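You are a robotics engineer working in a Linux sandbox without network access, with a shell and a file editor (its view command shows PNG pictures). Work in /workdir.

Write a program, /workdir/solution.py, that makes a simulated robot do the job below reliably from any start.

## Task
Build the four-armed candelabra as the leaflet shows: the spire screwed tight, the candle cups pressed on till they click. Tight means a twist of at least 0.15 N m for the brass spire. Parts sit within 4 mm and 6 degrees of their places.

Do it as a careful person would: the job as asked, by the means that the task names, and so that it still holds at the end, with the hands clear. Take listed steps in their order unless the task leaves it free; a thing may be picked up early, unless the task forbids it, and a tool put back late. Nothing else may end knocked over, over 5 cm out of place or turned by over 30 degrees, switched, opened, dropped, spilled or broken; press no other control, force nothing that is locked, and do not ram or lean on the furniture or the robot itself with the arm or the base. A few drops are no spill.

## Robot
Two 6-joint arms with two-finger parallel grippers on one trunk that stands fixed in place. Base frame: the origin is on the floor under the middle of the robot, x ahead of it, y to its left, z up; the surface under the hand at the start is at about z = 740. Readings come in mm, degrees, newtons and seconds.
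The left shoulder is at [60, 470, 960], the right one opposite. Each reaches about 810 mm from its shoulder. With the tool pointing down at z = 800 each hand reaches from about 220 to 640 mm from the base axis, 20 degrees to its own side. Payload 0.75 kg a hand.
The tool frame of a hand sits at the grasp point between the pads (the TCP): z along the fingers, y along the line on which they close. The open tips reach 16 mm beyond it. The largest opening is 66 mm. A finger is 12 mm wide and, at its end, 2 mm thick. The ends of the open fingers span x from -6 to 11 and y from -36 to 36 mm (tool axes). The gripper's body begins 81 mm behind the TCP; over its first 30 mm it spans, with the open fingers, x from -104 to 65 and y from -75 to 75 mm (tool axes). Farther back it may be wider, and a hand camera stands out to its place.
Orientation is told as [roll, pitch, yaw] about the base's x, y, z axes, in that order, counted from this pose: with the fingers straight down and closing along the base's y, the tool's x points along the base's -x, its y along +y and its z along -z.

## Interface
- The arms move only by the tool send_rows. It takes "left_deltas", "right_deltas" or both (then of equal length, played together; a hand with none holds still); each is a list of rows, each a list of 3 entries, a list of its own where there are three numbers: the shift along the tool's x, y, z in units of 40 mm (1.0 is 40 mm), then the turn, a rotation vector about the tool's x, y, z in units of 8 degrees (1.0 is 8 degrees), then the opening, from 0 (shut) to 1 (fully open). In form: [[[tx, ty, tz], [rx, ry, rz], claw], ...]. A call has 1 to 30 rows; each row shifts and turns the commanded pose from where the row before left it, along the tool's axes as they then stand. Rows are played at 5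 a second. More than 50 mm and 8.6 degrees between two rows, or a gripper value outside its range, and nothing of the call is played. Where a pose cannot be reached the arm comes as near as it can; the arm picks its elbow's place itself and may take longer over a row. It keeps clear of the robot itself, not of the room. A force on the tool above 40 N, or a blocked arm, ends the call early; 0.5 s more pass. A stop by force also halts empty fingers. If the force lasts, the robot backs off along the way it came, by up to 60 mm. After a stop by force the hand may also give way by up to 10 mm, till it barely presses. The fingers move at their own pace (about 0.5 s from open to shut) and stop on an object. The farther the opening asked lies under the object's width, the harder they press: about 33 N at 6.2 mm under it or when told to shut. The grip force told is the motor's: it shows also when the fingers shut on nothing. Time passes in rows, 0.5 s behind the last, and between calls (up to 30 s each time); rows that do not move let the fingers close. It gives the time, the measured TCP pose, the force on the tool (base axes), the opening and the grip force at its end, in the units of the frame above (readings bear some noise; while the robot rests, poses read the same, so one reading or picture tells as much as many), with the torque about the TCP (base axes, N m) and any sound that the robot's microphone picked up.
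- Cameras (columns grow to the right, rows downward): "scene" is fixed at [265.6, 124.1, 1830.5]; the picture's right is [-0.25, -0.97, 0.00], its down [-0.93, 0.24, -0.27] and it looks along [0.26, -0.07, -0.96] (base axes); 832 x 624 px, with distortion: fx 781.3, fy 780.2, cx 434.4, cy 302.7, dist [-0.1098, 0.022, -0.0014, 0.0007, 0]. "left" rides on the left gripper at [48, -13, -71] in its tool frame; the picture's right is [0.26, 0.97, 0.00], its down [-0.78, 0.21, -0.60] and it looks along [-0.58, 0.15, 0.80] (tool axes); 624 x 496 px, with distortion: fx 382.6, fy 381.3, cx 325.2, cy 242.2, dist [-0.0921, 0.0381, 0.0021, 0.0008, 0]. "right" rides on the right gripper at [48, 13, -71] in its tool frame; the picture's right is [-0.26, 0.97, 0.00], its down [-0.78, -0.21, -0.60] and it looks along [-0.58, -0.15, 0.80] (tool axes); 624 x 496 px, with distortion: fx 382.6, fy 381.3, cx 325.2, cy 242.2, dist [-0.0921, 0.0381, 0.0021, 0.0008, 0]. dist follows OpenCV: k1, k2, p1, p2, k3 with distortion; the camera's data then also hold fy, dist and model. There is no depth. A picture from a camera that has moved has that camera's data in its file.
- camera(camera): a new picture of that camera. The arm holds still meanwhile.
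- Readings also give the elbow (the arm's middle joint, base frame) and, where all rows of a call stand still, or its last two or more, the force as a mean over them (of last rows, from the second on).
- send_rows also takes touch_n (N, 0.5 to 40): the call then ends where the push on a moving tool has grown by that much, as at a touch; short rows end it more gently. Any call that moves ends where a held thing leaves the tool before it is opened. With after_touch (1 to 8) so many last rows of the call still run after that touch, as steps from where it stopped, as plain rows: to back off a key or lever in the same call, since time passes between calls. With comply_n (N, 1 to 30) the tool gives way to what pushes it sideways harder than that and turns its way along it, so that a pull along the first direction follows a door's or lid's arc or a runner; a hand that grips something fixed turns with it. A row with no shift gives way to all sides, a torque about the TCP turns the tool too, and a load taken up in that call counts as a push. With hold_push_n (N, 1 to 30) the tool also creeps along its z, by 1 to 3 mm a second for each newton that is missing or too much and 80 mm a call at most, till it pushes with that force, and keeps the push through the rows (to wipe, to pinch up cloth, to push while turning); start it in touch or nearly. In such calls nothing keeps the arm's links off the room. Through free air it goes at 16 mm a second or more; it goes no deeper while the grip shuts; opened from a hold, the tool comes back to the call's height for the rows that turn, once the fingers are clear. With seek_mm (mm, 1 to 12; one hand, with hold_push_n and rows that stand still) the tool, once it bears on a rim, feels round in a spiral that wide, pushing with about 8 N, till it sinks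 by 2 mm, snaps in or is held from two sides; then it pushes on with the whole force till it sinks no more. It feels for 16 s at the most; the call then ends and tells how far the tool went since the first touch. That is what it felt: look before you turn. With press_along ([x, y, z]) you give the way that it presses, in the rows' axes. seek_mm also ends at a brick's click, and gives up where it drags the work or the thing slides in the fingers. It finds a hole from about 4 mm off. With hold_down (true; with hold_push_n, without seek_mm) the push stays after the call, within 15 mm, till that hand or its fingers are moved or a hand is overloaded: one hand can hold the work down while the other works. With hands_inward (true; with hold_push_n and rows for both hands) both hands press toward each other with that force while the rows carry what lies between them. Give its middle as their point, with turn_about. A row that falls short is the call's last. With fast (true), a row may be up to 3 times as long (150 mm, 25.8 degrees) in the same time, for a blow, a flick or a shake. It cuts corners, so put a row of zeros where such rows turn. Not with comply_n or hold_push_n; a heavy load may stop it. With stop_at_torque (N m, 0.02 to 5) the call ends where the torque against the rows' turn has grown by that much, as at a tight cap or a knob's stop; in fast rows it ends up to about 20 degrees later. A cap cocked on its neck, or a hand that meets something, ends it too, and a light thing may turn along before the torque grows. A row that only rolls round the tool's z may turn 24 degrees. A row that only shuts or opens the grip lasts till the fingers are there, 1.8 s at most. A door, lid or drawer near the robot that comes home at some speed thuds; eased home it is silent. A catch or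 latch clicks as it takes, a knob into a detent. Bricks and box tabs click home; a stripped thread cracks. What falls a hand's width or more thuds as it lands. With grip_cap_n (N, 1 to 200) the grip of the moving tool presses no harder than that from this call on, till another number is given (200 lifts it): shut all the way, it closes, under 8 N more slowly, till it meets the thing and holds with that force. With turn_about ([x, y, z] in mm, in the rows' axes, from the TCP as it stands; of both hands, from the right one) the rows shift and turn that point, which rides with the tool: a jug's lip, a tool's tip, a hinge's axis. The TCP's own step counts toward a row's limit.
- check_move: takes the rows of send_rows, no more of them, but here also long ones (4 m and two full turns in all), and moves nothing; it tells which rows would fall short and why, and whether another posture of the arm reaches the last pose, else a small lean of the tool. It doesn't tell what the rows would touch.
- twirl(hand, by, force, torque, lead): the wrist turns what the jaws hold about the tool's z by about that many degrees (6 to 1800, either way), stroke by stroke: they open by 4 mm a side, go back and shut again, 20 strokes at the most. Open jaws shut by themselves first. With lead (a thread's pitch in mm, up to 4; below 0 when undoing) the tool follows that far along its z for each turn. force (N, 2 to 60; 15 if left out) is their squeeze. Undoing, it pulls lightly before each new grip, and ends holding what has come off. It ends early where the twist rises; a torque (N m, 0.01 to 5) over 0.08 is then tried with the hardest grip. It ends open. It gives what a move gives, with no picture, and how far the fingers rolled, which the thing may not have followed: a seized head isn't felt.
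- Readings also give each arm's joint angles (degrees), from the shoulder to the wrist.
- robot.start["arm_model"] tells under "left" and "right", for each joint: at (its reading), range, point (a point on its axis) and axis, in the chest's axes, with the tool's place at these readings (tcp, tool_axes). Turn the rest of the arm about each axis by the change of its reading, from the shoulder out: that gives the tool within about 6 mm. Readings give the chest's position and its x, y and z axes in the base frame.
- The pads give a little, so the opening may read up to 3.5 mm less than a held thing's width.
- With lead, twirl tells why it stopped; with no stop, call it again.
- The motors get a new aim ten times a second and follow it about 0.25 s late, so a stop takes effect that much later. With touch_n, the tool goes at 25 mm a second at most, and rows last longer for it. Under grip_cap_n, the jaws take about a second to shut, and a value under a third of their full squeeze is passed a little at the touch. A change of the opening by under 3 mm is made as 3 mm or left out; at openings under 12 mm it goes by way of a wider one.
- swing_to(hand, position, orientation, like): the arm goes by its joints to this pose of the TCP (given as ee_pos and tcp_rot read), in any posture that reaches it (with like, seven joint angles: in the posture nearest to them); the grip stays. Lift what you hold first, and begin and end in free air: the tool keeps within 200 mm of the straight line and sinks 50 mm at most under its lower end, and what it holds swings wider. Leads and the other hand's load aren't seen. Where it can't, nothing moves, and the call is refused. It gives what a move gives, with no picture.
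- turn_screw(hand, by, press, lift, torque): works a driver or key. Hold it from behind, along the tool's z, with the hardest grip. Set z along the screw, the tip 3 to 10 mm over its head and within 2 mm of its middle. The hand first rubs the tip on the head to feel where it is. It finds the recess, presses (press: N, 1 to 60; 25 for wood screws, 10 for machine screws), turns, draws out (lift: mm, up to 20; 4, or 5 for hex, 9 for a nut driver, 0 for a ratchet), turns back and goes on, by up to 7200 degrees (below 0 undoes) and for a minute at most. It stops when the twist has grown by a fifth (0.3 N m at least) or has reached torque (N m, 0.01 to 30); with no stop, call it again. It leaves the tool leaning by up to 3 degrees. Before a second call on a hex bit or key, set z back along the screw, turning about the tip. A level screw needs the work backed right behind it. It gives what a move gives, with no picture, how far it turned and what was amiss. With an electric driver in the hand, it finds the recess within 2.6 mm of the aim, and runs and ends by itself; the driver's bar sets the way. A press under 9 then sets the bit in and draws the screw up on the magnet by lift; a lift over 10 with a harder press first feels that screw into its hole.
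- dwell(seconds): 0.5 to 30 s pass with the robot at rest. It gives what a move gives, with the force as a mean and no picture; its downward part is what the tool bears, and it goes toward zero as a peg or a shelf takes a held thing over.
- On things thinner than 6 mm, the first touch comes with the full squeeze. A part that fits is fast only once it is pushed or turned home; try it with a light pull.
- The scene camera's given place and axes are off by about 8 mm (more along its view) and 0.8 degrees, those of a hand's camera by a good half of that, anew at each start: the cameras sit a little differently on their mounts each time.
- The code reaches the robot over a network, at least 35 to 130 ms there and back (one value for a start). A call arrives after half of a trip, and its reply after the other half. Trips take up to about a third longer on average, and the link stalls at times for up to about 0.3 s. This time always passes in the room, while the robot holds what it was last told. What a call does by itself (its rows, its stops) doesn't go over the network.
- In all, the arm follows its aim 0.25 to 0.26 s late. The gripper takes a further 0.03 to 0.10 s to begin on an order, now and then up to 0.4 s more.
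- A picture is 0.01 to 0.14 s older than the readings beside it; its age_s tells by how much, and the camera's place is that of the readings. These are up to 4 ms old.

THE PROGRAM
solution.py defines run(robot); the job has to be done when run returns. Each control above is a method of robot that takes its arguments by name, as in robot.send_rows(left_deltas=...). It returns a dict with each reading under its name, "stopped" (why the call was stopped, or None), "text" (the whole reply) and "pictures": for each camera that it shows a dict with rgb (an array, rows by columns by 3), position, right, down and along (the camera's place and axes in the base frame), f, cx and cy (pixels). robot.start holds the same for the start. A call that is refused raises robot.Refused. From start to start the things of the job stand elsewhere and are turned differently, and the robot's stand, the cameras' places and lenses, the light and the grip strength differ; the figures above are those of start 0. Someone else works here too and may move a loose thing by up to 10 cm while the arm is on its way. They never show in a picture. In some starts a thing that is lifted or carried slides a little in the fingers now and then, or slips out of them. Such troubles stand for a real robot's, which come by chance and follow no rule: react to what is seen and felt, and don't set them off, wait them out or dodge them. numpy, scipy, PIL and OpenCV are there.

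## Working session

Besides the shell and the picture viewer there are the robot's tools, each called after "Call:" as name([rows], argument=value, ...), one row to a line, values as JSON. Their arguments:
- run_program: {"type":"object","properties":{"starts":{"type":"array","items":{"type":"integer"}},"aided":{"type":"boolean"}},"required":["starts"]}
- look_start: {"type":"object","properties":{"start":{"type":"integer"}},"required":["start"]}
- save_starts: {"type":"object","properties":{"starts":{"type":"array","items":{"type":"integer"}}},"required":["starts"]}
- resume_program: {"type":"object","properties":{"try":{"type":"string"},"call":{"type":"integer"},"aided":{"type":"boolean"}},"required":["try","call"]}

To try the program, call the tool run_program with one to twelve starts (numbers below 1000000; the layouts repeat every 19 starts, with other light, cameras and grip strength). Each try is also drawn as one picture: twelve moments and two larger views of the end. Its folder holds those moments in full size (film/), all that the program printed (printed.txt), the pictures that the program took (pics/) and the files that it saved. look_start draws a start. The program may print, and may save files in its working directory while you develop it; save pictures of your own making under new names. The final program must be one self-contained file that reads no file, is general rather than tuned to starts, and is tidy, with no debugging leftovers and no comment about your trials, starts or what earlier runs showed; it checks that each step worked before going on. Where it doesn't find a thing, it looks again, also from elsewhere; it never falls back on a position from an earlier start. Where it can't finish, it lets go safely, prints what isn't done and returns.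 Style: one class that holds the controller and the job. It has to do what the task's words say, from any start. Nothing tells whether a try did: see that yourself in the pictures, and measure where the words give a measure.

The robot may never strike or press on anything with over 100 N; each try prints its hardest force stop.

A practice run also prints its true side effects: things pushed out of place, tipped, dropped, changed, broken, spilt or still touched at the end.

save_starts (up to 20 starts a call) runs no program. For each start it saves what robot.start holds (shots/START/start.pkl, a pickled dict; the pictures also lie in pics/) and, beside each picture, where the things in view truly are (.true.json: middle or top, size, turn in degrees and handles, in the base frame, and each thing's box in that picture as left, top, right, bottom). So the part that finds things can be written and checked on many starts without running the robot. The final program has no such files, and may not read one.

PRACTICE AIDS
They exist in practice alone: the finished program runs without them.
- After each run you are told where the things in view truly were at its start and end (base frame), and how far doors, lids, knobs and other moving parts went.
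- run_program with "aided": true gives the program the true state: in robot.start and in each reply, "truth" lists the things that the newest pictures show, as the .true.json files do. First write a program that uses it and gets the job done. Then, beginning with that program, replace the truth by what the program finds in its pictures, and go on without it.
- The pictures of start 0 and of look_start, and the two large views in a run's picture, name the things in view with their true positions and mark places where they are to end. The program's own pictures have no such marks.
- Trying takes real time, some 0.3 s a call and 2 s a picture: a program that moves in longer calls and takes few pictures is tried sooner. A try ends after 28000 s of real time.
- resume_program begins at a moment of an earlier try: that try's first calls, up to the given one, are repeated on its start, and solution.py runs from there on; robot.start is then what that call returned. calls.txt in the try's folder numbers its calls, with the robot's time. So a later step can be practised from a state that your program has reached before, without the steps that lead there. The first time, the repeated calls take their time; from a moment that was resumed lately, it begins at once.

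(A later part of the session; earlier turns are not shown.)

View /workdir/view/f.png

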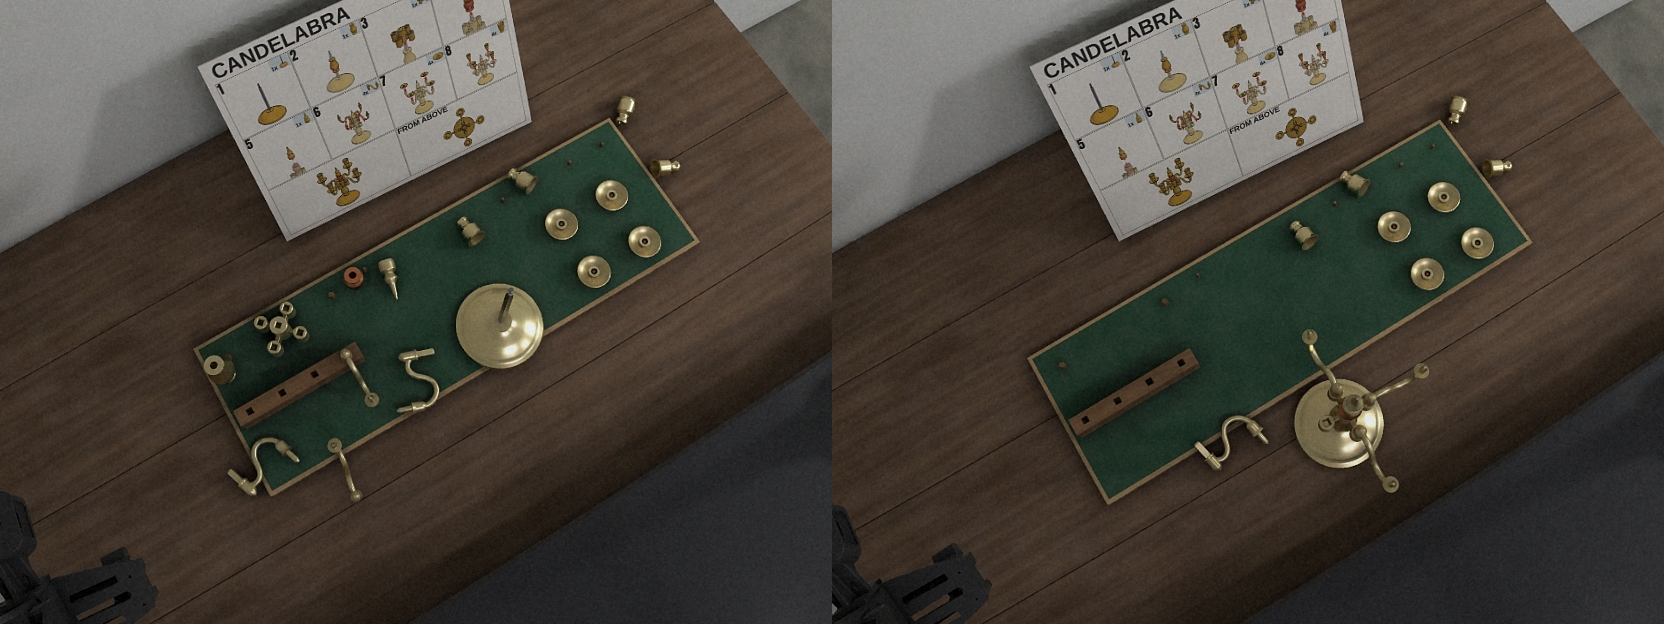

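```bash
cd /workdir; ls; wc -l src/*.py dev/harness.py; cat src/a_kin.py src/m_ctl.py
```

```text
__pycache__
dev
pics
runs
shots
solution.py
src
start0
surv
view
   157 src/a_kin.py
   110 src/b_cam.py
    96 src/c_shape.py
    39 src/c_sparts.py
   212 src/d_fit.py
   215 src/e_find.py
   188 src/f_room.py
   230 src/m_ctl.py
   229 src/n_plan.py
   545 src/o_job.py
     4 src/z_run.py
   141 dev/harness.py
  2166 total
"""Builds the four-armed candelabra with two soft arms and three cameras.

The robot first calibrates its joints and cameras from its own pictures. It then finds the
parts by fitting their outlines to the pictures, and assembles them in the leaflet's order.
Lengths are in mm, angles in radians; a pose is a 4 x 4 matrix in the base frame.
"""
from copy import copy
from functools import cache, partial
from types import SimpleNamespace

import cv2
import numpy as np
from scipy import ndimage, sparse
from scipy.interpolate import CubicSpline
from scipy.spatial import ConvexHull, cKDTree
from scipy.spatial.transform import Rotation

rad, invert = np.radians, np.linalg.inv
HANDS = ("left", "right")
SIDE = {"left": -1, "right": 1}
OTHER = {"left": "right", "right": "left"}
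UP = np.array([0.0, 0.0, 1.0])
TABLE = 740.0
OPEN = 66.0

# ---------------------------------------------------------------- poses


def unit(v):
    v = np.asarray(v, float)
    return v / np.maximum(np.linalg.norm(v, axis=-1, keepdims=True), 1e-12)


def norm(v):
    return np.linalg.norm(v, axis=-1)


def turn(axis, angle):
    """Poses that turn about the x (0), y (1) or z (2) axis."""
    angle = np.asarray(angle, float)
    out = np.tile(np.eye(4), angle.shape + (1, 1))
    i, j = (axis + 1) % 3, (axis + 2) % 3
    out[..., i, i] = out[..., j, j] = np.cos(angle)
    out[..., j, i] = np.sin(angle)
    out[..., i, j] = -np.sin(angle)
    return out


def shift(x, y, z):
    x, y, z = np.broadcast_arrays(x, y, z)
    out = np.tile(np.eye(4), x.shape + (1, 1))
    out[..., :3, 3] = np.stack([x, y, z], -1)
    return out


def pose_of(rotation, place):
    out = shift(*place)
    out[:3, :3] = rotation
    return out


def facing(z, x, place):
    """The pose with this z axis whose x axis is nearest to x."""
    z = unit(z)
    x = unit(x - z * np.dot(x, z))
    return pose_of(np.column_stack([x, np.cross(z, x), z]), place)


def carry(pose, points):
    return points @ np.swapaxes(pose[..., :3, :3], -1, -2) + pose[..., None, :3, 3]


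def nudged(pose, step):
    """The pose shifted by step[:3] and turned about its origin by step[3:], in base axes."""
    return pose_of(Rotation.from_rotvec(step[3:]).as_matrix() @ pose[:3, :3], pose[:3, 3] + step[:3])


def step_between(start, end):
    spin = Rotation.from_matrix(end[:3, :3] @ start[:3, :3].T).as_rotvec()
    return np.r_[end[:3, 3] - start[:3, 3], spin]


def angle_between(a, b):
    return np.arccos(np.clip(np.sum(unit(a) * unit(b), -1), -1, 1))


# ---------------------------------------------------------------- the arms

UPPER_ARM, ELBOW_CRANK, FOREARM, HAND_LENGTH = 305.9, rad(11.23), 300.0, 199.75
JOINT_MIN = rad([-170, -100, 16, -171, 8, -171])
JOINT_MAX = rad([170, 69.5, 174, 171, 122, 171])
FINGERS_DOWN = np.diag([-1.0, 1.0, -1.0])


def shoulder(hand):
    return np.array([60.0, -470.0 * SIDE[hand], 960.0])


def links(hand, q):
    """Poses of the elbow, the wrist and the tool for joint angles q (..., 6)."""
    q, s = np.asarray(q, float), SIDE[hand]
    crank = shift(UPPER_ARM * np.sin(ELBOW_CRANK), 0, UPPER_ARM * np.cos(ELBOW_CRANK))
    elbow = shift(*shoulder(hand)) @ turn(2, s * q[..., 0]) @ turn(1, q[..., 1]) @ crank
    elbow = elbow @ turn(1, q[..., 2] - np.pi / 2)
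    wrist = elbow @ shift(FOREARM, 0, 0) @ turn(0, s * q[..., 3])
    tool = wrist @ turn(1, q[..., 4]) @ turn(0, s * q[..., 5]) @ shift(HAND_LENGTH, 0, 0)
    return elbow, wrist, tool @ turn(1, np.pi / 2)


def forward(hand, q):
    return links(hand, q)[2]


def inverse(hand, tool):
    """Joint angles for tool poses, with the wrist bent forward; NaN beyond the arm's length."""
    s = SIDE[hand]
    w = tool[..., :3, 3] - HAND_LENGTH * tool[..., :3, 2] - shoulder(hand)
    bearing, r, d = np.arctan2(w[..., 1], w[..., 0]), norm(w[..., :2]), norm(w)
    with np.errstate(invalid="ignore"):
        at_shoulder = np.arccos((UPPER_ARM**2 + d**2 - FOREARM**2) / (2 * UPPER_ARM * d))
        at_elbow = np.arccos((UPPER_ARM**2 + FOREARM**2 - d**2) / (2 * UPPER_ARM * FOREARM))
    q2 = np.arctan2(r, w[..., 2]) - at_shoulder - ELBOW_CRANK
    q3 = np.pi - at_elbow + ELBOW_CRANK
    m = turn(1, np.pi / 2 - q2 - q3) @ turn(2, -bearing) @ tool @ turn(1, -np.pi / 2)
    q4, q6 = np.arctan2(m[..., 1, 0], -m[..., 2, 0]), np.arctan2(m[..., 0, 1], m[..., 0, 2])
    q5 = np.arccos(np.clip(m[..., 0, 0], -1, 1))
    return np.stack([s * bearing, q2, q3, s * q4, q5, s * q6], -1)


def jacobian(hand, q):
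    """How the tool's place and turn follow each joint (6 x 6)."""
    tool, moved = forward(hand, q), forward(hand, q + 1e-5 * np.eye(6))
    return np.column_stack([step_between(tool, m) for m in moved]) / 1e-5


def gravity_torque(hand, q, load=0.0):
    """Rough torque on each joint, in N m, of the arm's own weight and of so many kg at the tool."""
    def energy(angles):
        elbow, wrist, tool = links(hand, angles)
        gripper = tool[..., 2, 3] - 110 * tool[..., 2, 2] - 8 * tool[..., 2, 0]
        return 9.81e-3 * (0.83 * elbow[..., 2, 3] + 0.48 * wrist[..., 2, 3] + 0.7 * gripper + load * tool[..., 2, 3])
    q = np.asarray(q, float)[..., None, :]
    return (energy(q) - energy(q + 1e-4 * np.eye(6))) / 1e-4


def read_pose(reply, hand):
    spin = Rotation.from_euler("xyz", reply[hand + "_tcp_rot"], degrees=True).as_matrix()
    return pose_of(spin @ FINGERS_DOWN, reply[hand + "_ee_pos"])


def read_joints(reply, hand):
    """Motor angles, refined beyond their rounding by the finer reading of the tool's place."""
    q = rad(np.delete(reply[hand + "_joint angles"], 2))
    weight = 1 / np.r_[[0.07] * 3, rad([0.04] * 9)]
    lever = np.vstack([jacobian(hand, q), np.eye(6)])
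    miss = np.r_[step_between(forward(hand, q), read_pose(reply, hand)), np.zeros(6)]
    return q + np.linalg.lstsq(lever * weight[:, None], miss * weight, rcond=None)[0]


# ---------------------------------------------------------------- the controller and the job

PARK = rad([0, -20, 100, 0, 80, 0])
SURVEY = rad([[21, -6, 103, 10, 92, 12], [-16, -18, 131, 78, 62, 68], [-8, 9, 90, 64, 40, 105],
              [10, 42, 39, 42, 84, 101], [43, 23, 74, 23, 40, 59], [35, 43, 29, -21, 81, -92],
              [44, 32, 49, -44, 104, -92], [76, 18, 84, -64, 77, -117], [65, 0, 114, -74, 86, -46]])
# Per arm: joint offsets, wrist backlash, then the camera's shift and turn on its mount.
ARM_SPREAD = np.r_[rad([2, 1.5, 1.5, 3, 2, 2, 0.15, 0.15]), [5.0] * 3, rad([0.4] * 3)]
SCENE_SPREAD = np.r_[[12.0] * 3, rad([1.0] * 3)]
# A joint rests off its command by sag (per N m of load) and, against its motion, by friction.
SAG = rad([0, 0.17, 0.15, 0.5, 0.7, 0.5])
COMPLIANCE = rad([0.72, 0.3, 0.28, 1.0, 1.2, 3.0])
FRICTION, LOAD_FRICTION = rad([0.26, 0.10, 0.13, 0.08, 0.08, 0.15]), rad([0, 0.096, 0.096, 0, 0, 0])
# How far a held part may be from where it is thought to be, along and about the tool's axes.
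GRIP_SPREAD = np.array([2, 0.5, 2, 0.04, 0.12, 0.04])
# How much is in doubt about where things are, and how many steps may pass without a part being built in.
NOTHING, SOMETHING, EVERYTHING, PATIENCE = 0, 1, 2, 30


class Trouble(Exception):
    """A step did not work out."""


class CandelabraBuilder:
    """Controls the two arms and builds the candelabra."""

    def __init__(self, robot):
        self.robot, self.reply = robot, robot.start
        self.arms = {}
        for hand in HANDS:
            q = read_joints(self.reply, hand)
            mount = invert(read_pose(self.reply, hand)) @ told_camera_pose(robot.start["pictures"][hand])
            self.arms[hand] = SimpleNamespace(
                q=q, command=q - SAG * gravity_torque(hand, q), mount=mount, errors=np.zeros(len(ARM_SPREAD)),
                lag=np.zeros((2, 6)), usual_lag=np.zeros((2, 6)), opening=OPEN, held=None, grip=None, load=0.0)
        self.scene_errors = np.zeros(6)
        self.casts, self.sample_views = dict.fromkeys(HANDS + ("scene",), (0.0, 0.0)), {}
        self.tray = self.leaflet = self.rack = self.site = None
        self.furniture, self.parts, self.built = [], [], []
        self.doubt, self.clicks, self.tight, self.faults = NOTHING, 0, False, []
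        self.chance = np.random.default_rng(0)

    # ------------------------------------------------------------ readings

    def call(self, control, **arguments):
        self.reply = getattr(self.robot, control)(**arguments)
        self.listen(self.reply)
        for hand, arm in self.arms.items():
            arm.q = read_joints(self.reply, hand)
        return self.reply

    def listen(self, reply):
        self.clicks += any(sound in str(reply.get("heard")) for sound in ("snap", "click"))
        return reply

    def joint_error(self, hand, q, errors=None):
        """By how much the links lie off the motors' angles q."""
        errors = self.arms[hand].errors if errors is None else errors
        play = np.tanh(gravity_torque(hand, q) / 0.05) * np.r_[0, 0, 0, errors[6:8], 0]
        return errors[:6] + play

    def joints(self, hand):
        return self.arms[hand].q + self.joint_error(hand, self.arms[hand].q)

    def tool(self, hand):
        return forward(hand, self.joints(hand))

    def mount(self, hand, errors=None):
        arm = self.arms[hand]
        return nudged(arm.mount, (arm.errors if errors is None else errors)[8:])

    def gap(self, hand):
        return self.reply[hand + "_finger_gap"]

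    def snap(self, camera):
        """A new picture with its calibrated camera."""
        picture = self.listen(self.robot.camera(camera=camera))["pictures"][camera]
        lens = np.array([[picture["f"], 0, picture["cx"]], [0, picture["fy"], picture["cy"]], [0, 0, 1.0]])
        told = told_camera_pose(picture)
        if camera in HANDS:
            arm = self.arms[camera]
            crept = inverse(camera, told @ invert(arm.mount))
            arm.q = crept if np.abs(crept - arm.q).max() < rad(2) else arm.q
        view = SimpleNamespace(camera=camera, rgb=picture["rgb"], lens=lens, dist=np.array(picture["dist"], float), told=told,
                               motors={h: self.arms[h].q for h in HANDS}, gaps={h: self.gap(h) for h in HANDS}, maps=[])
        self.sample_views[camera] = view
        return self.locate(view)

    def locate(self, view):
        view.joints = {h: q + self.joint_error(h, q) for h, q in view.motors.items()}
        view.tools = {h: forward(h, q) for h, q in view.joints.items()}
        view.pose = (nudged(view.told, self.scene_errors) if view.camera == "scene"
                     else view.tools[view.camera] @ self.mount(view.camera))
        view.cast = self.casts[view.camera]
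        view.blocks = [b for h in HANDS for b in arm_blocks(h, view.joints[h], view.gaps[h])[:2 if h == view.camera else 8]]
        return view

    # ------------------------------------------------------------ motion

    def rest_error(self, hand, q, rising):
        """Where joints come to rest, from their command, after rising or falling to q."""
        torque, lag = gravity_torque(hand, q, self.arms[hand].load), self.arms[hand].lag
        friction = FRICTION + LOAD_FRICTION * np.abs(torque)
        return SAG * torque + np.where(rising, lag[1] - friction, lag[0] + friction)

    def rows_to(self, hand, commands):
        """Rows that take the commanded pose through these joint commands."""
        arm, rows = self.arms[hand], []
        for goal in commands:
            start, whole = arm.command, step_between(forward(hand, arm.command), forward(hand, goal))
            pieces = int(max(norm(whole[:3]) / 46, norm(whole[3:]) / rad(8.2))) + 1
            poses = forward(hand, np.linspace(start, goal, pieces + 1))
            for a, b in zip(poses, poses[1:]):
                step = step_between(np.eye(4), invert(a) @ b)
                rows.append([(step[:3] / 40).tolist(), (step[3:] / rad(8)).tolist(), arm.opening / OPEN])
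            arm.command = goal
        return rows

    def play(self, hand, rows, **options):
        """Plays rows. After a stop the command is taken anew from where the arm stands."""
        arm = self.arms[hand]
        for first in range(0, len(rows), 30):
            stopped = self.call("send_rows", **{hand + "_deltas": rows[first:first + 30]}, **options)["stopped"]
            if stopped:
                arm.command = arm.q - SAG * gravity_torque(hand, arm.q, arm.load)
                return stopped
        return None

    def follow(self, hand, path, free=True, opening=None):
        """Takes the links through these joint angles, each joint led by its friction, and the fingers then to the opening."""
        arm = self.arms[hand]
        path = np.atleast_2d(path)
        path = path - self.joint_error(hand, path)
        at, error, commands = arm.q, arm.q - arm.command, []
        driven, rising = np.zeros(6, bool), np.zeros(6, bool)
        far = np.abs(path - arm.q).max(0) > rad(6)
        arm.lag = np.where(far, arm.usual_lag, arm.lag)
        for q in path:
            moves = np.abs(q - at) > rad([0.015, 0.015, 0.02, 0.05, 0.04, 0.12])
            rising, driven = np.where(moves, q > at, rising), driven | moves
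            error, at = np.where(driven, self.rest_error(hand, q, rising), error), np.where(moves, q, at)
            commands.append(at - error)
        rows = self.rows_to(hand, commands)
        arm.opening = opening or arm.opening
        stopped = self.play(hand, rows + self.rows_to(hand, commands[-1:] * 2))
        if free and not stopped:
            surprise = np.where(driven, np.clip(arm.q - at, -rad(0.8), rad(0.8)), 0)
            side = (rising.astype(int), np.arange(6))
            arm.lag[side] += 0.5 * surprise
            arm.usual_lag[side] += 0.3 * far * (arm.lag[side] - arm.usual_lag[side])
        return stopped

    def glide(self, hand, goal, pace=12.0, free=True):
        """Moves the tool along a straight line, by pace mm a row."""
        start = self.tool(hand)
        step = step_between(start, goal)
        count = int(max(norm(step[:3]) / pace, norm(step[3:]) / rad(5))) + 1
        path = inverse(hand, np.array([nudged(start, step * i / count) for i in range(1, count + 1)]))
        if not np.isfinite(path).all() or np.abs(np.diff(path, axis=0, prepend=[self.joints(hand)])).max() > 0.6:
            raise Trouble("a straight move is out of reach")
        return self.follow(hand, path, free)

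    def relax(self, hand):
        """Takes the strain off the joints, so that the arm neither creeps nor springs away."""
        arm = self.arms[hand]
        neutral = (self.rest_error(hand, arm.q, True) + self.rest_error(hand, arm.q, False)) / 2
        self.play(hand, self.rows_to(hand, [arm.q - neutral]))

    def push(self, hand, force):
        """Sets the command so far beyond the arm that the fingertips press with this force (N, base axes)."""
        arm = self.arms[hand]
        torque = jacobian(hand, arm.q)[:3].T @ force / 1000
        command = arm.q - self.rest_error(hand, arm.q, torque > 0) + COMPLIANCE * torque
        return self.play(hand, self.rows_to(hand, [*np.linspace(arm.command, command, 4)[1:], command, command]))

    def roll(self, hand, angle, pace=23.0, **options):
        """Rolls the tool round its z till the last joint has this angle, by pace degrees a row."""
        arm = self.arms[hand]
        change = np.degrees(angle - SIDE[hand] * arm.command[5])
        count = int(abs(change) / pace) + 1
        arm.command = np.r_[arm.command[:5], SIDE[hand] * angle]
        rows = [[[0, 0, 0], [0, 0, by / 8], arm.opening / OPEN] for by in [change / count] * count + [0, 0]]
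        return self.play(hand, rows, **options)

    def settle(self, hand, goal, within=1.0, tries=3):
        """Corrects the tool till it is that near to the goal; returns how near it came."""
        for attempt in range(tries + 1):
            step = step_between(self.tool(hand), goal)
            miss = max(norm(step[:3]), 40 * norm(step[3:]))
            if miss < within or attempt == tries or self.glide(hand, goal):
                return miss

    def sweep(self, hand, corners):
        """Goes by the joints through these postures, easing in and out. An empty hand opens at the end."""
        route = np.vstack([self.joints(hand), corners])
        fine = np.concatenate([np.linspace(a, b, 40, endpoint=False) for a, b in zip(route, route[1:])] + [route[-1:]])
        poses = forward(hand, fine)
        steps = np.array([step_between(a, b) for a, b in zip(poses, poses[1:])])
        cost = np.max([norm(steps[:, :3]) / 42, norm(steps[:, 3:]) / rad(7.8),
                       np.abs(np.diff(fine, axis=0)).max(1) / rad(9)], 0)
        along = np.r_[0, np.cumsum(cost + 1e-9)]
        ease = min(0.45, along[-1] / 3)
        marks = np.r_[np.linspace(ease, along[-1] - ease, int(along[-1] - 2 * ease) + 2), along[-1]]
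        path = np.column_stack([np.interp(marks, along, fine[:, j]) for j in range(6)])
        return self.follow(hand, path, opening=None if self.arms[hand].held else OPEN)

    # ------------------------------------------------------------ calibration

    def calibrate(self, views):
        """Finds the joints' offsets and the cameras' true places from marks that the views share."""
        size = len(ARM_SPREAD)
        share = {"left": slice(0, size), "right": slice(size, 2 * size), "scene": slice(2 * size, None)}

        def camera_at(view, errors):
            if view.camera == "scene":
                return nudged(view.told, errors)
            hand, q = view.camera, view.motors[view.camera]
            return forward(hand, q + self.joint_error(hand, q, errors)) @ self.mount(hand, errors)

        result = adjust_bundle(views, lambda errors: np.array([camera_at(v, errors[share[v.camera]]) for v in views]),
                               np.r_[ARM_SPREAD, ARM_SPREAD, SCENE_SPREAD])
        for hand in HANDS:
            self.arms[hand].errors = result.errors[share[hand]]
        self.scene_errors = result.errors[share["scene"]]
        self.casts = {camera: colour_cast([v for v in views if v.camera == camera]) for camera in share}
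        for view in views:
            self.locate(view)
        return result
```

```bash
cd /workdir; cat src/f_room.py src/n_plan.py
```

```text
# ---------------------------------------------------------------- room to move

FAR, FIELD_CELL, GRAZE = 30.0, 1.5, 1.5
PEG = solid([turned([4, 0, 4, 13, 0, 13])])
STAND = [((-400, -900, 0), (205, 900, 800)), ((-400, -360, 0), (100, 360, 2000)),
         ((-50, 360, 0), (170, 580, 1000)), ((-50, -580, 0), (170, -360, 1000))]


def distance_to_shape(shape, pose, points):
    if not hasattr(shape, "field"):
        shape.corner = shape.skin[:, :3].min(0) - FAR - 2
        cells = np.rint((shape.skin[:, :3] - shape.corner) / FIELD_CELL).astype(int)
        empty = np.ones(cells.max(0) + int(FAR / FIELD_CELL) + 2, bool)
        empty[tuple(cells.T)] = False
        shape.field = np.minimum(ndimage.distance_transform_edt(empty, FIELD_CELL), FAR).astype(np.float32)
    cells = np.rint((carry(invert(pose), points) - shape.corner) / FIELD_CELL).astype(int)
    return shape.field.ravel()[np.ravel_multi_index(np.moveaxis(cells, -1, 0), shape.field.shape, mode="clip")]


def distance_to_box(frame, low, high, points):
    local = carry(invert(frame), points)
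    beyond = np.maximum(low - local, local - high)
    return norm(np.maximum(beyond, 0)) + np.minimum(beyond.max(-1), 0)


def distances(room, points):
    """How far points lie from the room's boxes, shapes and robot blocks; FAR at the most."""
    flat = points.reshape(-1, 3)
    out, (x, y, z) = np.full(len(flat), FAR), flat.T.copy()
    lowest, highest = flat.min(0), flat.max(0)
    for low, high, measure in room:
        if (low < highest).all() and (high > lowest).all():
            near = np.flatnonzero((z < high[2]) & (z > low[2]) & (x > low[0]) & (x < high[0]) & (y > low[1]) & (y < high[1]))
            if len(near):
                out[near] = np.minimum(out[near], measure(flat[near]))
    return out.reshape(points.shape[:-1])


def obstacle(corners, measure):
    return corners.min(0) - FAR, corners.max(0) + FAR, measure


def shape_obstacle(shape, pose):
    return obstacle(carry(pose, shape.cloud[:, :3]), partial(distance_to_shape, shape, pose))


def box_obstacle(frame, low, high):
    return obstacle(carry(frame, lattice(*zip(low, high))), partial(distance_to_box, frame, np.array(low), np.array(high)))


def block_obstacle(shape, pose):
    def measure(points):
        return (carry(invert(pose), points) @ shape.planes[:, :3].T + shape.planes[:, 3]).max(1) - 8
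    return obstacle(carry(pose, shape.corners), measure)


def furniture(tray, leaflet):
    boxes = [(tray, (-900, -1500, -300), (900, 1500, -GRAZE)), (tray, (*-TRAY_HALF, -9), (*TRAY_HALF, FELT - GRAZE)),
             (leaflet @ turn(1, rad(30)), (-2, -228, -10), (150, 228, 305))] + [(np.eye(4), *box) for box in STAND]
    return [box_obstacle(*box) for box in boxes] + [shape_obstacle(PEG, tray @ shift(x, y, FELT)) for x, y, _, _ in PEGS]


def hand_probes(tip_spacing, spacing):
    """Points on the shut hand: place, how each follows the opening, and the room that it needs."""
    finger = FINGERS[0].surface
    finger = np.vstack([thinned(finger[finger[:, 2] > -6], tip_spacing), thinned(finger[finger[:, 2] <= -6], spacing / 2)])
    body = thinned(np.vstack([b.surface for b in GRIPPER]), spacing)
    need = np.interp(finger[:, 2], [-60, -10, 10], [6, 2.5, 0.7])
    return np.vstack([np.c_[finger * [1, side, 1], np.full(len(finger), side / 2), need] for side in (1, -1)]
                     + [np.c_[body, np.tile([0, 9], (len(body), 1))]])


HAND_PROBES, COARSE_PROBES = hand_probes(3.5, 17), hand_probes(9, 24)
HAND_CORNERS = np.insert(np.vstack([carry(pose, b.corners) for b, pose in hand_blocks(np.eye(4), 20)]), 3, 1, axis=1)
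FOREARM_PROBES = thinned(FOREARM_BLOCK.surface[FOREARM_BLOCK.surface[:, 0] > -220], 26)


def hand_points(tool, gap, probes=HAND_PROBES):
    return carry(tool, probes[:, :3] + np.outer(probes[:, 3], [0, gap, 0]))


def spare_room(room, hand, q, gap, probes=HAND_PROBES, load=None):
    """By how much an arm, and the points that it carries, have more room than they need, at each posture."""
    _, wrist, tool = links(hand, q)
    points = [hand_points(tool, gap, probes), carry(wrist, FOREARM_PROBES)] + ([] if load is None else [carry(tool, load)])
    need = np.r_[probes[:, 4], np.full(len(FOREARM_PROBES), 12), np.zeros(0 if load is None else len(load))]
    return (distances(room, np.concatenate(points, -2)) - need).min(-1)


# ---------------------------------------------------------------- grasps

# Where a part may be taken: a place, the width there, the fingers' headings and skews in degrees, and a merit.
EVERY_WAY, SKEWED = range(0, 360, 15), range(-75, 91, 15)
GRIP_SITES = dict(
    foot=[((0, 0, 48), 7, [0], [0], 0), ((0, 0, 60), 7, [0], [0], -0.3)],
    stem=[((0, 0, 27), 37.4, [0], [0], 0), ((0, 0, 58), 20, [0], [0], -0.8)],
    hub=[((0, 0, 33), 24.8, [0, 22, 45, 68], [0], 0), ((0, 0, 25), 24.8, [45], [0], 0),
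         ((SOCKET, 0, 17), 18.8, range(0, 360, 30), [0], -0.8)],
    knop=[((0, 0, 17), 28.6, [0], [0], 0)],
    spire=[((0, 0, 8), 22.4, [0], [0], 0), ((0, 0, 12), 22.4, [0], [0], 0), ((0, 0, 26.5), 18.6, [0], [0], -0.1)],
    arm=[((0, 0, 7), 13, EVERY_WAY, [0], 0), ((0, 0, 15), 13, EVERY_WAY, [0], 0), ((PIN, 0, 14), 13.6, EVERY_WAY, [0], -0.1)],
    pan=[((0, 0, 8.7), 48.2, [0], [0], 0)],
    cup=[((0, 0, 21), 25, [0], [0], 0), ((0, 0, 29), 25, [0], [0], 0), ((0, 0, 3), 17.6, [0], [0], -0.8)])
# Grasps that are only good enough to fetch a part from an awkward place.
ROUGH_SITES = dict(
    foot=[], pan=[], hub=[((0, 0, 20), 40, [0, 45], [90], 0)],
    stem=[((0, 0, z), width, [0], SKEWED[2:9], 0) for z, width in ((24, 38), (32, 38), (57, 24))],
    knop=[((0, 0, 17), 34, [0], SKEWED, 0)],
    spire=[((0, 0, z), width, [0], SKEWED[1:10], 0) for z, width in ((5, 24), (9, 24), (26, 19), (38, 8))],
    arm=[((x, 0, z), width, [75, 90, 105, 255, 270, 285], [skew, -skew], merit) for x, z, width, skew, merit in (
        (0, -12, 8, 0, 0), (0, 20, 13, 0, 0), (PIN, 12, 14, 0, 0), (PIN, 33, 7, 0, -0.5), (31, 4.5, 7, 25, -0.5),
        (17, 18, 7, 90, -0.5), (52, -15, 7, 90, -0.5))],
    cup=[((0, 0, z), width, [0], SKEWED, 0) for z, width in ((5, 20), (19, 38), (23, 32), (28, 32))])
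PAD_MIDDLE = 3.0


def pinch(points, tool, opening):
    """Where fingers that close from this opening meet the points: the width, its middle and both contact patches."""
    x, y, z = carry(invert(tool), points).T
    low, high, slant = (np.interp(z, FINGER_SLICES[::-1, 0], FINGER_SLICES[::-1, i]) for i in (1, 2, 3))
    between = (z < 15.5) & (x > low) & (x < high) & (np.abs(y) - slant < opening / 2)
    if not between.any():
        return 0, 0, []
    x, y, z, slant = x[between], y[between], z[between], slant[between]
    ends = [np.max(side * y - slant) for side in (1, -1)]
    return sum(ends), (ends[0] - ends[1]) / 2, [np.c_[x, z][side * y - slant > end - 0.6] for side, end in zip((1, -1), ends)]


@cache
def grasps(kind, rough=False):
    """The ways to hold a part: the tool's pose on it, the width, the opening beforehand, a merit and a leeway."""
    shape, found = SHAPES[kind], []
    points, back = thinned(shape.skin, 1.3)[:, :3], shift(0, 0, -np.arange(0, 40, 8.0))
    depths, offside, spares = ([8, 12, 14.5], 0.4, [12, 7]) if rough else ([2, 6, 9, 12], 0, [16, 11, 8])
    for place, width, headings, skews, merit in GRIP_SITES[kind] * (kind != "arm" or not rough) + ROUGH_SITES[kind] * rough:
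        near = points[norm(points - place) < 50]
        for heading, skew, tilt, depth in lattice(headings, skews, range(0, 170, 10), depths):
            for roll in (0, 180):
                tool = shift(*place) @ turn(2, rad(heading)) @ turn(0, rad(skew)) @ turn(1, rad(180 + tilt)) @ turn(2, rad(roll))
                tool = tool @ shift(-PAD_MIDDLE * (kind != "spire" or tilt > 0), 0, -depth)
                gap, middle, patches = pinch(near, tool, width + 12)
                if abs(middle) > 0.7 + 10 * offside or not 0.9 * width - 1 - 20 * offside < gap < width + 7:
                    continue
                tool, contact = tool @ shift(0, middle * rough, 0), np.vstack(patches)
                askew = norm(patches[0].mean(0) - patches[1].mean(0))
                if askew > max(3, offside * gap) or not -14 < contact[:, 1].mean() < 13 + 2 * rough:
                    continue
                for opening in np.minimum(gap + np.array(spares), OPEN):
                    if distance_to_shape(shape, np.eye(4), hand_points(tool @ back, opening, COARSE_PROBES)).min() > 2.2:
                        shallow = np.interp(contact[:, 1].mean(), [-14, -4, 6, 9, 12, 15], [0.5, 0, 0, 0.25, 1.2, 2.5])
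                        firm = 0.1 * min(norm(contact.std(0)), 4) - 3 * rough * askew / gap
                        found.append((tool, gap, opening, merit + firm - shallow + (opening - gap) / 25, 2.0 * rough))
                        break
    return found


def grasp_table(found):
    return SimpleNamespace(**dict(zip(("tools", "widths", "openings", "merits", "leeways"), map(np.array, zip(*found)))))


def symmetries(kind):
    return turn(2, np.arange(0, 2 * np.pi - 1e-6, 2 * np.pi / (SHAPES[kind].folds or 36)))


def nearest_like(kind, pose, other):
    """Among the poses at which a part looks as at this one, the nearest to the other."""
    folds, between = SHAPES[kind].folds, invert(pose) @ other
    angle = np.arctan2(between[1, 0] - between[0, 1], between[0, 0] + between[1, 1])
    return pose @ turn(2, np.round(angle * folds / (2 * np.pi)) * 2 * np.pi / folds if folds else angle)


# The leans, in degrees, at which a part rests on a flat top.
RESTS = dict(foot=[0], stem=[0, 90], hub=[0], knop=[0, 90], spire=[0, 95], arm=[90, -90], pan=[0], cup=[0, 78])
WAITING_PLACES = [(290, 120), (290, -170), (330, 290), (330, -300)]
MASS = dict(foot=0.6, stem=0.3, hub=0.35, knop=0.12, spire=0.08, arm=0.09, pan=0.05, cup=0.06)
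STROKE, TIGHT, THREAD, PITCH, SPIRE_OPENING = rad(160), 0.15, 6.0, 1.0, 38.0
HOVER, LIFT, REGRASP, MOUTH_RANGE = 48.0, 40.0, 2.0, 48.0
JOINT_LEVERS = np.array([600.0, 600.0, 450.0, 200.0, 220.0, 120.0])

# How high a part stays before it is screwed or pressed home.
PROUD = dict(spire=THREAD, cup=5.0)
# How each part sits on its host, and how far it slides on.
SEATS = dict(stem=("foot", shift(0, 0, 34)[None], 152), hub=("foot", shift(0, 0, 100)[None], 86),
             knop=("foot", shift(0, 0, 140)[None], 46), spire=("foot", shift(0, 0, 174)[None], 12),
             arm=("hub", QUARTERS @ shift(SOCKET, 0, 26.7), TENON), pan=("arm", shift(PIN, 0, 24.6)[None], 20.8),
             cup=("arm", shift(PIN, 0, 34.6)[None], 10.8))

    # ------------------------------------------------------------ planning

    def standing(self, *but):
        """The parts that stand or lie somewhere."""
        but += tuple(arm.held for arm in self.arms.values())
        return [p for p in self.parts if p.sure and not any(p is b for b in but)]

    def room(self, *but):
        return self.furniture + [shape_obstacle(SHAPES[p.kind], p.pose) for p in self.standing(*but)]

    def other_arm(self, hand):
        """The other arm and what it holds, as obstacles."""
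        other = OTHER[hand]
        arm, blocks = self.arms[other], arm_blocks(other, self.joints(other), self.gap(other))
        held = [shape_obstacle(SHAPES[arm.held.kind], self.tool(other) @ arm.grip)] if arm.held else []
        return [block_obstacle(*b) for b in blocks] + held

    def ease(self, hand, q):
        """How well the arm works in these postures: about 0 if well, and minus infinity if not at all."""
        motors = q - self.arms[hand].errors[:6]
        margin = np.degrees(np.minimum(motors - JOINT_MIN, JOINT_MAX - motors))
        with np.errstate(invalid="ignore", over="ignore"):
            strain = np.sum([0, 0.5, 1, 0.5, 1, 0.5] * np.exp(-margin / [9, 4, 12, 9, 14, 9]), -1)
            return np.where(margin.min(-1) > 0, -strain, -np.inf)

    def options(self, hand, kind, poses, grips, rise, seat=False):
        """Rates taking or putting a part at each pose, in each of its like turns and with each grasp.

        Obstacles are left for check, which is only asked about the options that matter."""
        poses = poses[:, None] @ symmetries(kind)
        heights = ((invert(self.tray) @ poses)[:, :, None, 2:3] @ grips.tools)[..., 0, :]
        likely = (heights[..., 2] < 0.2) & (np.abs(heights[..., 1]) < 0.75) & (heights[..., 3] > 5)
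        if seat and kind == "spire":
            likely &= (grips.tools[:, 2, 2] < -np.cos(rad(6))) & (grips.tools[:, 2, 3] < 24)
        likely[likely] = (heights[likely] @ HAND_CORNERS.T).min(-1) > -GRAZE
        pose, spin, grip = np.nonzero(likely)
        tools, score = poses[pose, spin] @ grips.tools[grip], np.full(likely.shape, -np.inf)
        score[likely] = self.ease(hand, inverse(hand, tools)) - (0.5 if seat else 1.5) * tools[:, 2, 1] ** 2
        return SimpleNamespace(hand=hand, poses=poses, grips=grips, rise=rise, seat=seat, score=score,
                               best=score.max(1), checked=np.zeros(score.shape, bool))

    def check(self, table, entry, room):
        """Lowers the score of one option by how tight its way in and out is."""
        hand, grips, (pose, spin, grip) = table.hand, table.grips, entry
        tool = table.poses[pose, spin] @ grips.tools[grip]
        up = shift(0, 0, np.linspace(0, table.rise, int(table.rise / 16) + 2)[1:]) @ tool
        q = inverse(hand, np.concatenate([tool @ shift(0, 0, -np.array([0, 8, 22, HOVER])), up]))
        ease, spare = self.ease(hand, q), np.inf
        if ease.min() == -np.inf or np.abs(np.diff(q[np.r_[3:-1:-1, 4:len(q)]], axis=0)).max() > 0.5:
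            spare = -1
        for postures, gap in [(q[:1], grips.openings[grip]), (q[1:4], grips.openings[grip]), (q[4:], grips.widths[grip]),
                              (q[3:4], grips.openings[grip] if table.seat else OPEN)]:
            spare = spare if spare < 0 else min(spare, spare_room(room, hand, postures, gap).min() + grips.leeways[grip])
        table.score[entry] -= np.exp(-spare / 3) + 0.5 * (ease[0] - ease.min()) if spare >= 0 else np.inf
        table.checked[entry], table.best[pose, grip] = True, table.score[pose, :, grip].max()

    def best_moves(self, takes, goals, rests, room, least):
        """The best chain of moves from a take, by way of rests, to a goal; None if none scores above the least.

        Each argument holds one table for each hand. Returns the chain's score and its first move."""
        merits = takes[0].grips.merits
        while True:
            holding, resting = [np.array([t.best.max(0) for t in goals])], []
            for _ in range(2 if rests else 0):
                at_rest = np.array([t.best for t in rests])
                resting.append(np.max(at_rest + (merits + holding[-1])[:, None], (0, 2)) - REGRASP)
                holding.append(np.maximum(holding[-1], np.max(at_rest + resting[-1][:, None], 1)))
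            total = np.array([t.best[0] for t in takes]) + merits + holding[-1]
            if total.max() <= least:
                return None
            hand, grip = np.unravel_index(total.argmax(), total.shape)
            chain = [(takes[hand], 0, grip)]
            for level in range(len(resting), 0, -1):
                if holding[level][hand, grip] > holding[level - 1][hand, grip]:
                    rest = np.argmax(at_rest[hand, :, grip] + resting[level - 1])
                    chain.append((rests[hand], rest, grip))
                    onward = at_rest[:, rest] + merits + holding[level - 1]
                    hand, grip = np.unravel_index(onward.argmax(), onward.shape)
                    chain.append((rests[hand], rest, grip))
            chain.append((goals[hand], goals[hand].best[:, grip].argmax(), grip))
            chain = [(table, (pose, table.score[pose, :, grip].argmax(), grip)) for table, pose, grip in chain]
            if all(table.checked[entry] for table, entry in chain):
                (take, (_, spin, grip)), (put, (goal, put_spin, _)) = chain[:2]
                return SimpleNamespace(score=total.max(), hand=take.hand, start=take.poses[0, spin], grasp=take.grips.tools[grip],
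                                       width=take.grips.widths[grip], opening=take.grips.openings[grip],
                                       firm=not take.grips.leeways[grip], end=put.poses[goal, put_spin],
                                       goal=goal if len(chain) == 2 else None)
            for table, entry in chain:
                if not table.checked[entry]:
                    self.check(table, entry, room)

    def floor_at(self, points):
        return self.tray[2, 3] - (points[..., :2] - self.tray[:2, 3]) @ self.tray[:2, 2]

    def rests(self, part, leans, away):
        """Poses with these leans in which a part can wait on free places of the table, so far from the site."""
        shape, spots = SHAPES[part.kind], lattice(np.arange(275, 380, 15.0), np.arange(-440, 441, 20.0), [0])
        spots[:, 2] = self.floor_at(spots)
        others = [shape_obstacle(SHAPES[p.kind], p.pose) for p in self.standing(part)] + self.furniture[1:]
        ring = turn(2, np.arange(12) * np.pi / 6)[:, :3, 0] * shape.reach * 0.8
        free = distances(others, spots[:, None] + np.vstack([ring, [0, 0, 0]]) + [0, 0, 8]).min(1) > 14
        centre = self.built[0].pose if self.built else self.site
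        spots = spots[free & (norm(spots[:, :2] - centre[:2, 3]) > away + shape.reach)]
        spots = np.unique([spots[norm(spots[:, :2] - wish).argmin()] for wish in WAITING_PLACES], axis=0)
        turns = [turn(2, yaw) @ turn(int(part.kind != "arm"), rad(lean)) @ shift(*-shape.middle)
                 for lean in leans for yaw in rad(np.arange(0, 360, 15) if lean else np.arange(0, 90, 15)[:1 + 2 * shape.folds])]
        poses = [rested(part.kind, shift(*spot) @ t, self.tray) for spot in spots for t in turns]
        if part.kind == "arm" and leans is RESTS["arm"]:
            room, body = self.room(part, self.rack), shape.cloud[::4, :3]
            upright = [self.rack.pose @ shift(0, y, 0) @ way for y in RACK_HOLES for way in QUARTERS[::2]]
            poses += [pose for pose in upright if distances(room, carry(pose, body)).min() > 6]
        return np.array(poses)

    def choice_of(self, part, found):
        """A table of grasps whose merits are shuffled the more, the more often the part has given trouble."""
        grips = grasp_table(found)
        grips.merits = grips.merits + 0.25 * min(part.failures, 4) * self.chance.normal(size=len(found))
        return grips

    def plan_take(self, part, room, rough=False):
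        """The best grasp of a part, whatever is to follow; None if there is none."""
        grips = self.choice_of(part, grasps(part.kind, rough))
        takes = [self.options(hand, part.kind, part.pose[None], grips, LIFT) for hand in HANDS]
        return self.best_moves(takes, takes, [], room, -30)

    def plan_move(self, part, goals, rise, least=-12.0, regrasp=True):
        """The first move of the best way to bring a part, held or not, to one of the goals; None if there is no way.

        The goals are seats that it enters from the height rise, or without that places to set it down."""
        room, holder = self.room(part), next((arm for arm in self.arms.values() if arm.held is part), None)
        hold = [(invert(holder.grip), holder.width, holder.release, 0.0, 2.5)] if holder else []
        grips = self.choice_of(part, hold + grasps(part.kind) * (regrasp or not holder))
        takes = [self.options(hand, part.kind, part.pose[None], grips, LIFT) for hand in HANDS]
        fits = [self.options(hand, part.kind, goals, grips, rise or LIFT, bool(rise)) for hand in HANDS]
        for take, put in zip(takes, fits) if holder else ():
            take.checked[:], take.best[:] = True, -np.inf
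            take.best[0, 0] = 0 if holder is self.arms[take.hand] else -np.inf
            put.best[:, 0] += 0 if holder.firm or not rise else -np.inf
        move = self.best_moves(takes, fits, [], room, least)
        least = move.score if move else least
        if regrasp and least < -REGRASP and (holder or self.best_moves(takes, takes, [], room, -30)):
            poses = self.rests(part, RESTS[part.kind], 100)
            rests = [self.options(hand, part.kind, poses, grips, LIFT) for hand in HANDS]
            move = self.best_moves(takes, fits, rests, room, least) or move
        return move

    def plan_drag(self, foot, site):
        """The best grasp by which to slide the foot, which is too heavy to lift, to the site; None if there is none."""
        room, grips, end = self.room(foot), self.choice_of(foot, grasps("foot")), nearest_like("foot", site, foot.pose)
        way = np.array([nudged(foot.pose, share * step_between(foot.pose, end)) for share in np.linspace(0, 1, 6)])
        tables = [self.options(hand, "foot", way, grips, 10) for hand in HANDS]
        while True:
            total = np.array([table.score.mean(0) for table in tables]) + grips.merits
            hand, spin, grip = np.unravel_index(total.argmax(), total.shape)
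            table, unchecked = tables[hand], np.flatnonzero(~tables[hand].checked[:, spin, grip])
            if total.max() == -np.inf:
                return None
            if not len(unchecked):
                return SimpleNamespace(score=total.max(), hand=table.hand, start=table.poses[0, spin], end=table.poses[-1, spin],
                                       grasp=grips.tools[grip], width=grips.widths[grip], opening=grips.openings[grip], firm=True, goal=0)
            self.check(table, (unchecked[0], spin, grip), room)

    def route(self, hand, goal):
        """Postures by which the arm gets to the goal with room to spare."""
        arm, start, room = self.arms[hand], self.joints(hand), self.room() + self.other_arm(hand)
        load = carry(arm.grip, thinned(SHAPES[arm.held.kind].cloud[:, :3], 7)) if arm.held else None
        gap = self.gap(hand) if arm.held else arm.opening
        ends = forward(hand, np.array([start, goal]))
        spare_at_ends = spare_room(room, hand, np.array([start, goal]), gap, COARSE_PROBES, load)

        def passable(a, b, margin):
            count = int(np.abs(b - a) @ JOINT_LEVERS / 24) + 2
            q = np.linspace(a, b, count)
            tools = forward(hand, q)
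            away = np.maximum(norm(tools[:, None, :3, 3] - ends[:, :3, 3]), 100 * norm(q[:, None] - [start, goal]))
            wanted = np.minimum(margin, (spare_at_ends - 1.5 + 0.2 * away).min(1))
            return all(np.all(spare_room(room, hand, q[k::4], gap, COARSE_PROBES, load) >= wanted[k::4]) for k in range(min(4, count)))

        raised = shift(0, 0, np.array([50, 110, 180, 250]))[:, None] @ ends
        across = [nudged(a, step_between(a, b) * share) for a, b in raised for share in (1 / 3, 2 / 3)]
        tucked = np.array([start, goal]) + rad([[0, -15, 0, 0, 0, 0], [0, -35, 10, 0, 0, 0]])[:, None]
        vias = np.vstack([inverse(hand, np.concatenate([*raised, across, ends @ shift(0, 0, -70)])), *tucked, PARK])
        for margin, extra in ((16, 0), (12, 30), (5, 60)):
            scatter = np.linspace(start, goal, extra) + self.chance.normal(size=(extra, 6)) * rad([20, 20, 25, 30, 25, 30])
            nodes = np.vstack([vias, scatter])
            nodes = nodes[self.ease(hand, nodes) > -np.inf]
            nodes = np.vstack([start, goal, nodes[spare_room(room, hand, nodes, gap, COARSE_PROBES, load) > margin]])
            cost, clear = norm((nodes[:, None] - nodes) * JOINT_LEVERS) + 40, set()
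            while True:
                before = sparse.csgraph.dijkstra(cost, indices=1, return_predecessors=True)[1]
                if before[0] < 0:
                    break
                path = [0]
                while path[-1] != 1:
                    path.append(before[path[-1]])
                for i, j in zip(path, path[1:]):
                    if (i, j) not in clear and not passable(nodes[i], nodes[j], margin):
                        cost[i, j] = cost[j, i] = 0
                        break
                    clear.add((i, j))
                else:
                    return nodes[path[1:]]
        return None

    def viewpoints(self, hand, points, eyes, ranges=(170, 220, 290), heights=(12, 28, 45, 62), avoid=()):
        """Postures, the best first, in which a hand's camera sees the points from another side than these eyes."""
        centre = points.mean(0)
        bearing, height, distance, roll = lattice(rad(np.arange(0, 360, 15)), rad(heights), ranges,
                                                  rad([0, -35, 35, -70, 70, -110, 110, 180])).T
        aimed = shift(*centre) @ turn(2, bearing) @ turn(0, -np.pi / 2 - height) @ turn(2, roll) @ shift(0, 0, -distance)
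        cameras = aimed @ turn(0, rad(-9))
        q = inverse(hand, cameras @ invert(self.mount(hand)))
        score = 0.5 * self.ease(hand, q) - distance / 200 - 0.1 * np.nan_to_num(norm(q - self.joints(hand)))
        for eye in eyes:
            score -= 2.5 * np.abs(aimed[:, :3, 2] @ unit(centre - eye)) ** 3
        room, cover, rated = self.room() + self.other_arm(hand) + list(avoid), cover_of(self.standing()), []
        cover = cover[norm(cover - centre) < 260]
        screens = arm_blocks(OTHER[hand], self.joints(OTHER[hand]), self.gap(OTHER[hand]))
        order = np.argsort(-score)[:np.sum(score > -np.inf)]
        for batch in (order[i:i + 20] for i in range(0, len(order), 20)):
            if len(rated) > 2 and score[batch[0]] < max(merit for merit, _ in rated):
                break
            for i in batch[spare_room(room, hand, q[batch], OPEN, COARSE_PROBES) > 14]:
                view = copy(self.sample_views[hand])
                view.pose, view.blocks = cameras[i], screens + hand_blocks(forward(hand, q[i]), OPEN)[:2]
                facing_eye = points + 6 * unit(cameras[i, :3, 3] - points)
                rated.append((score[i] - 4 * (1 - in_sight(view, facing_eye, cover).mean()), i))
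        return [q[i] for _, i in sorted(rated, reverse=True)[:5]]
```

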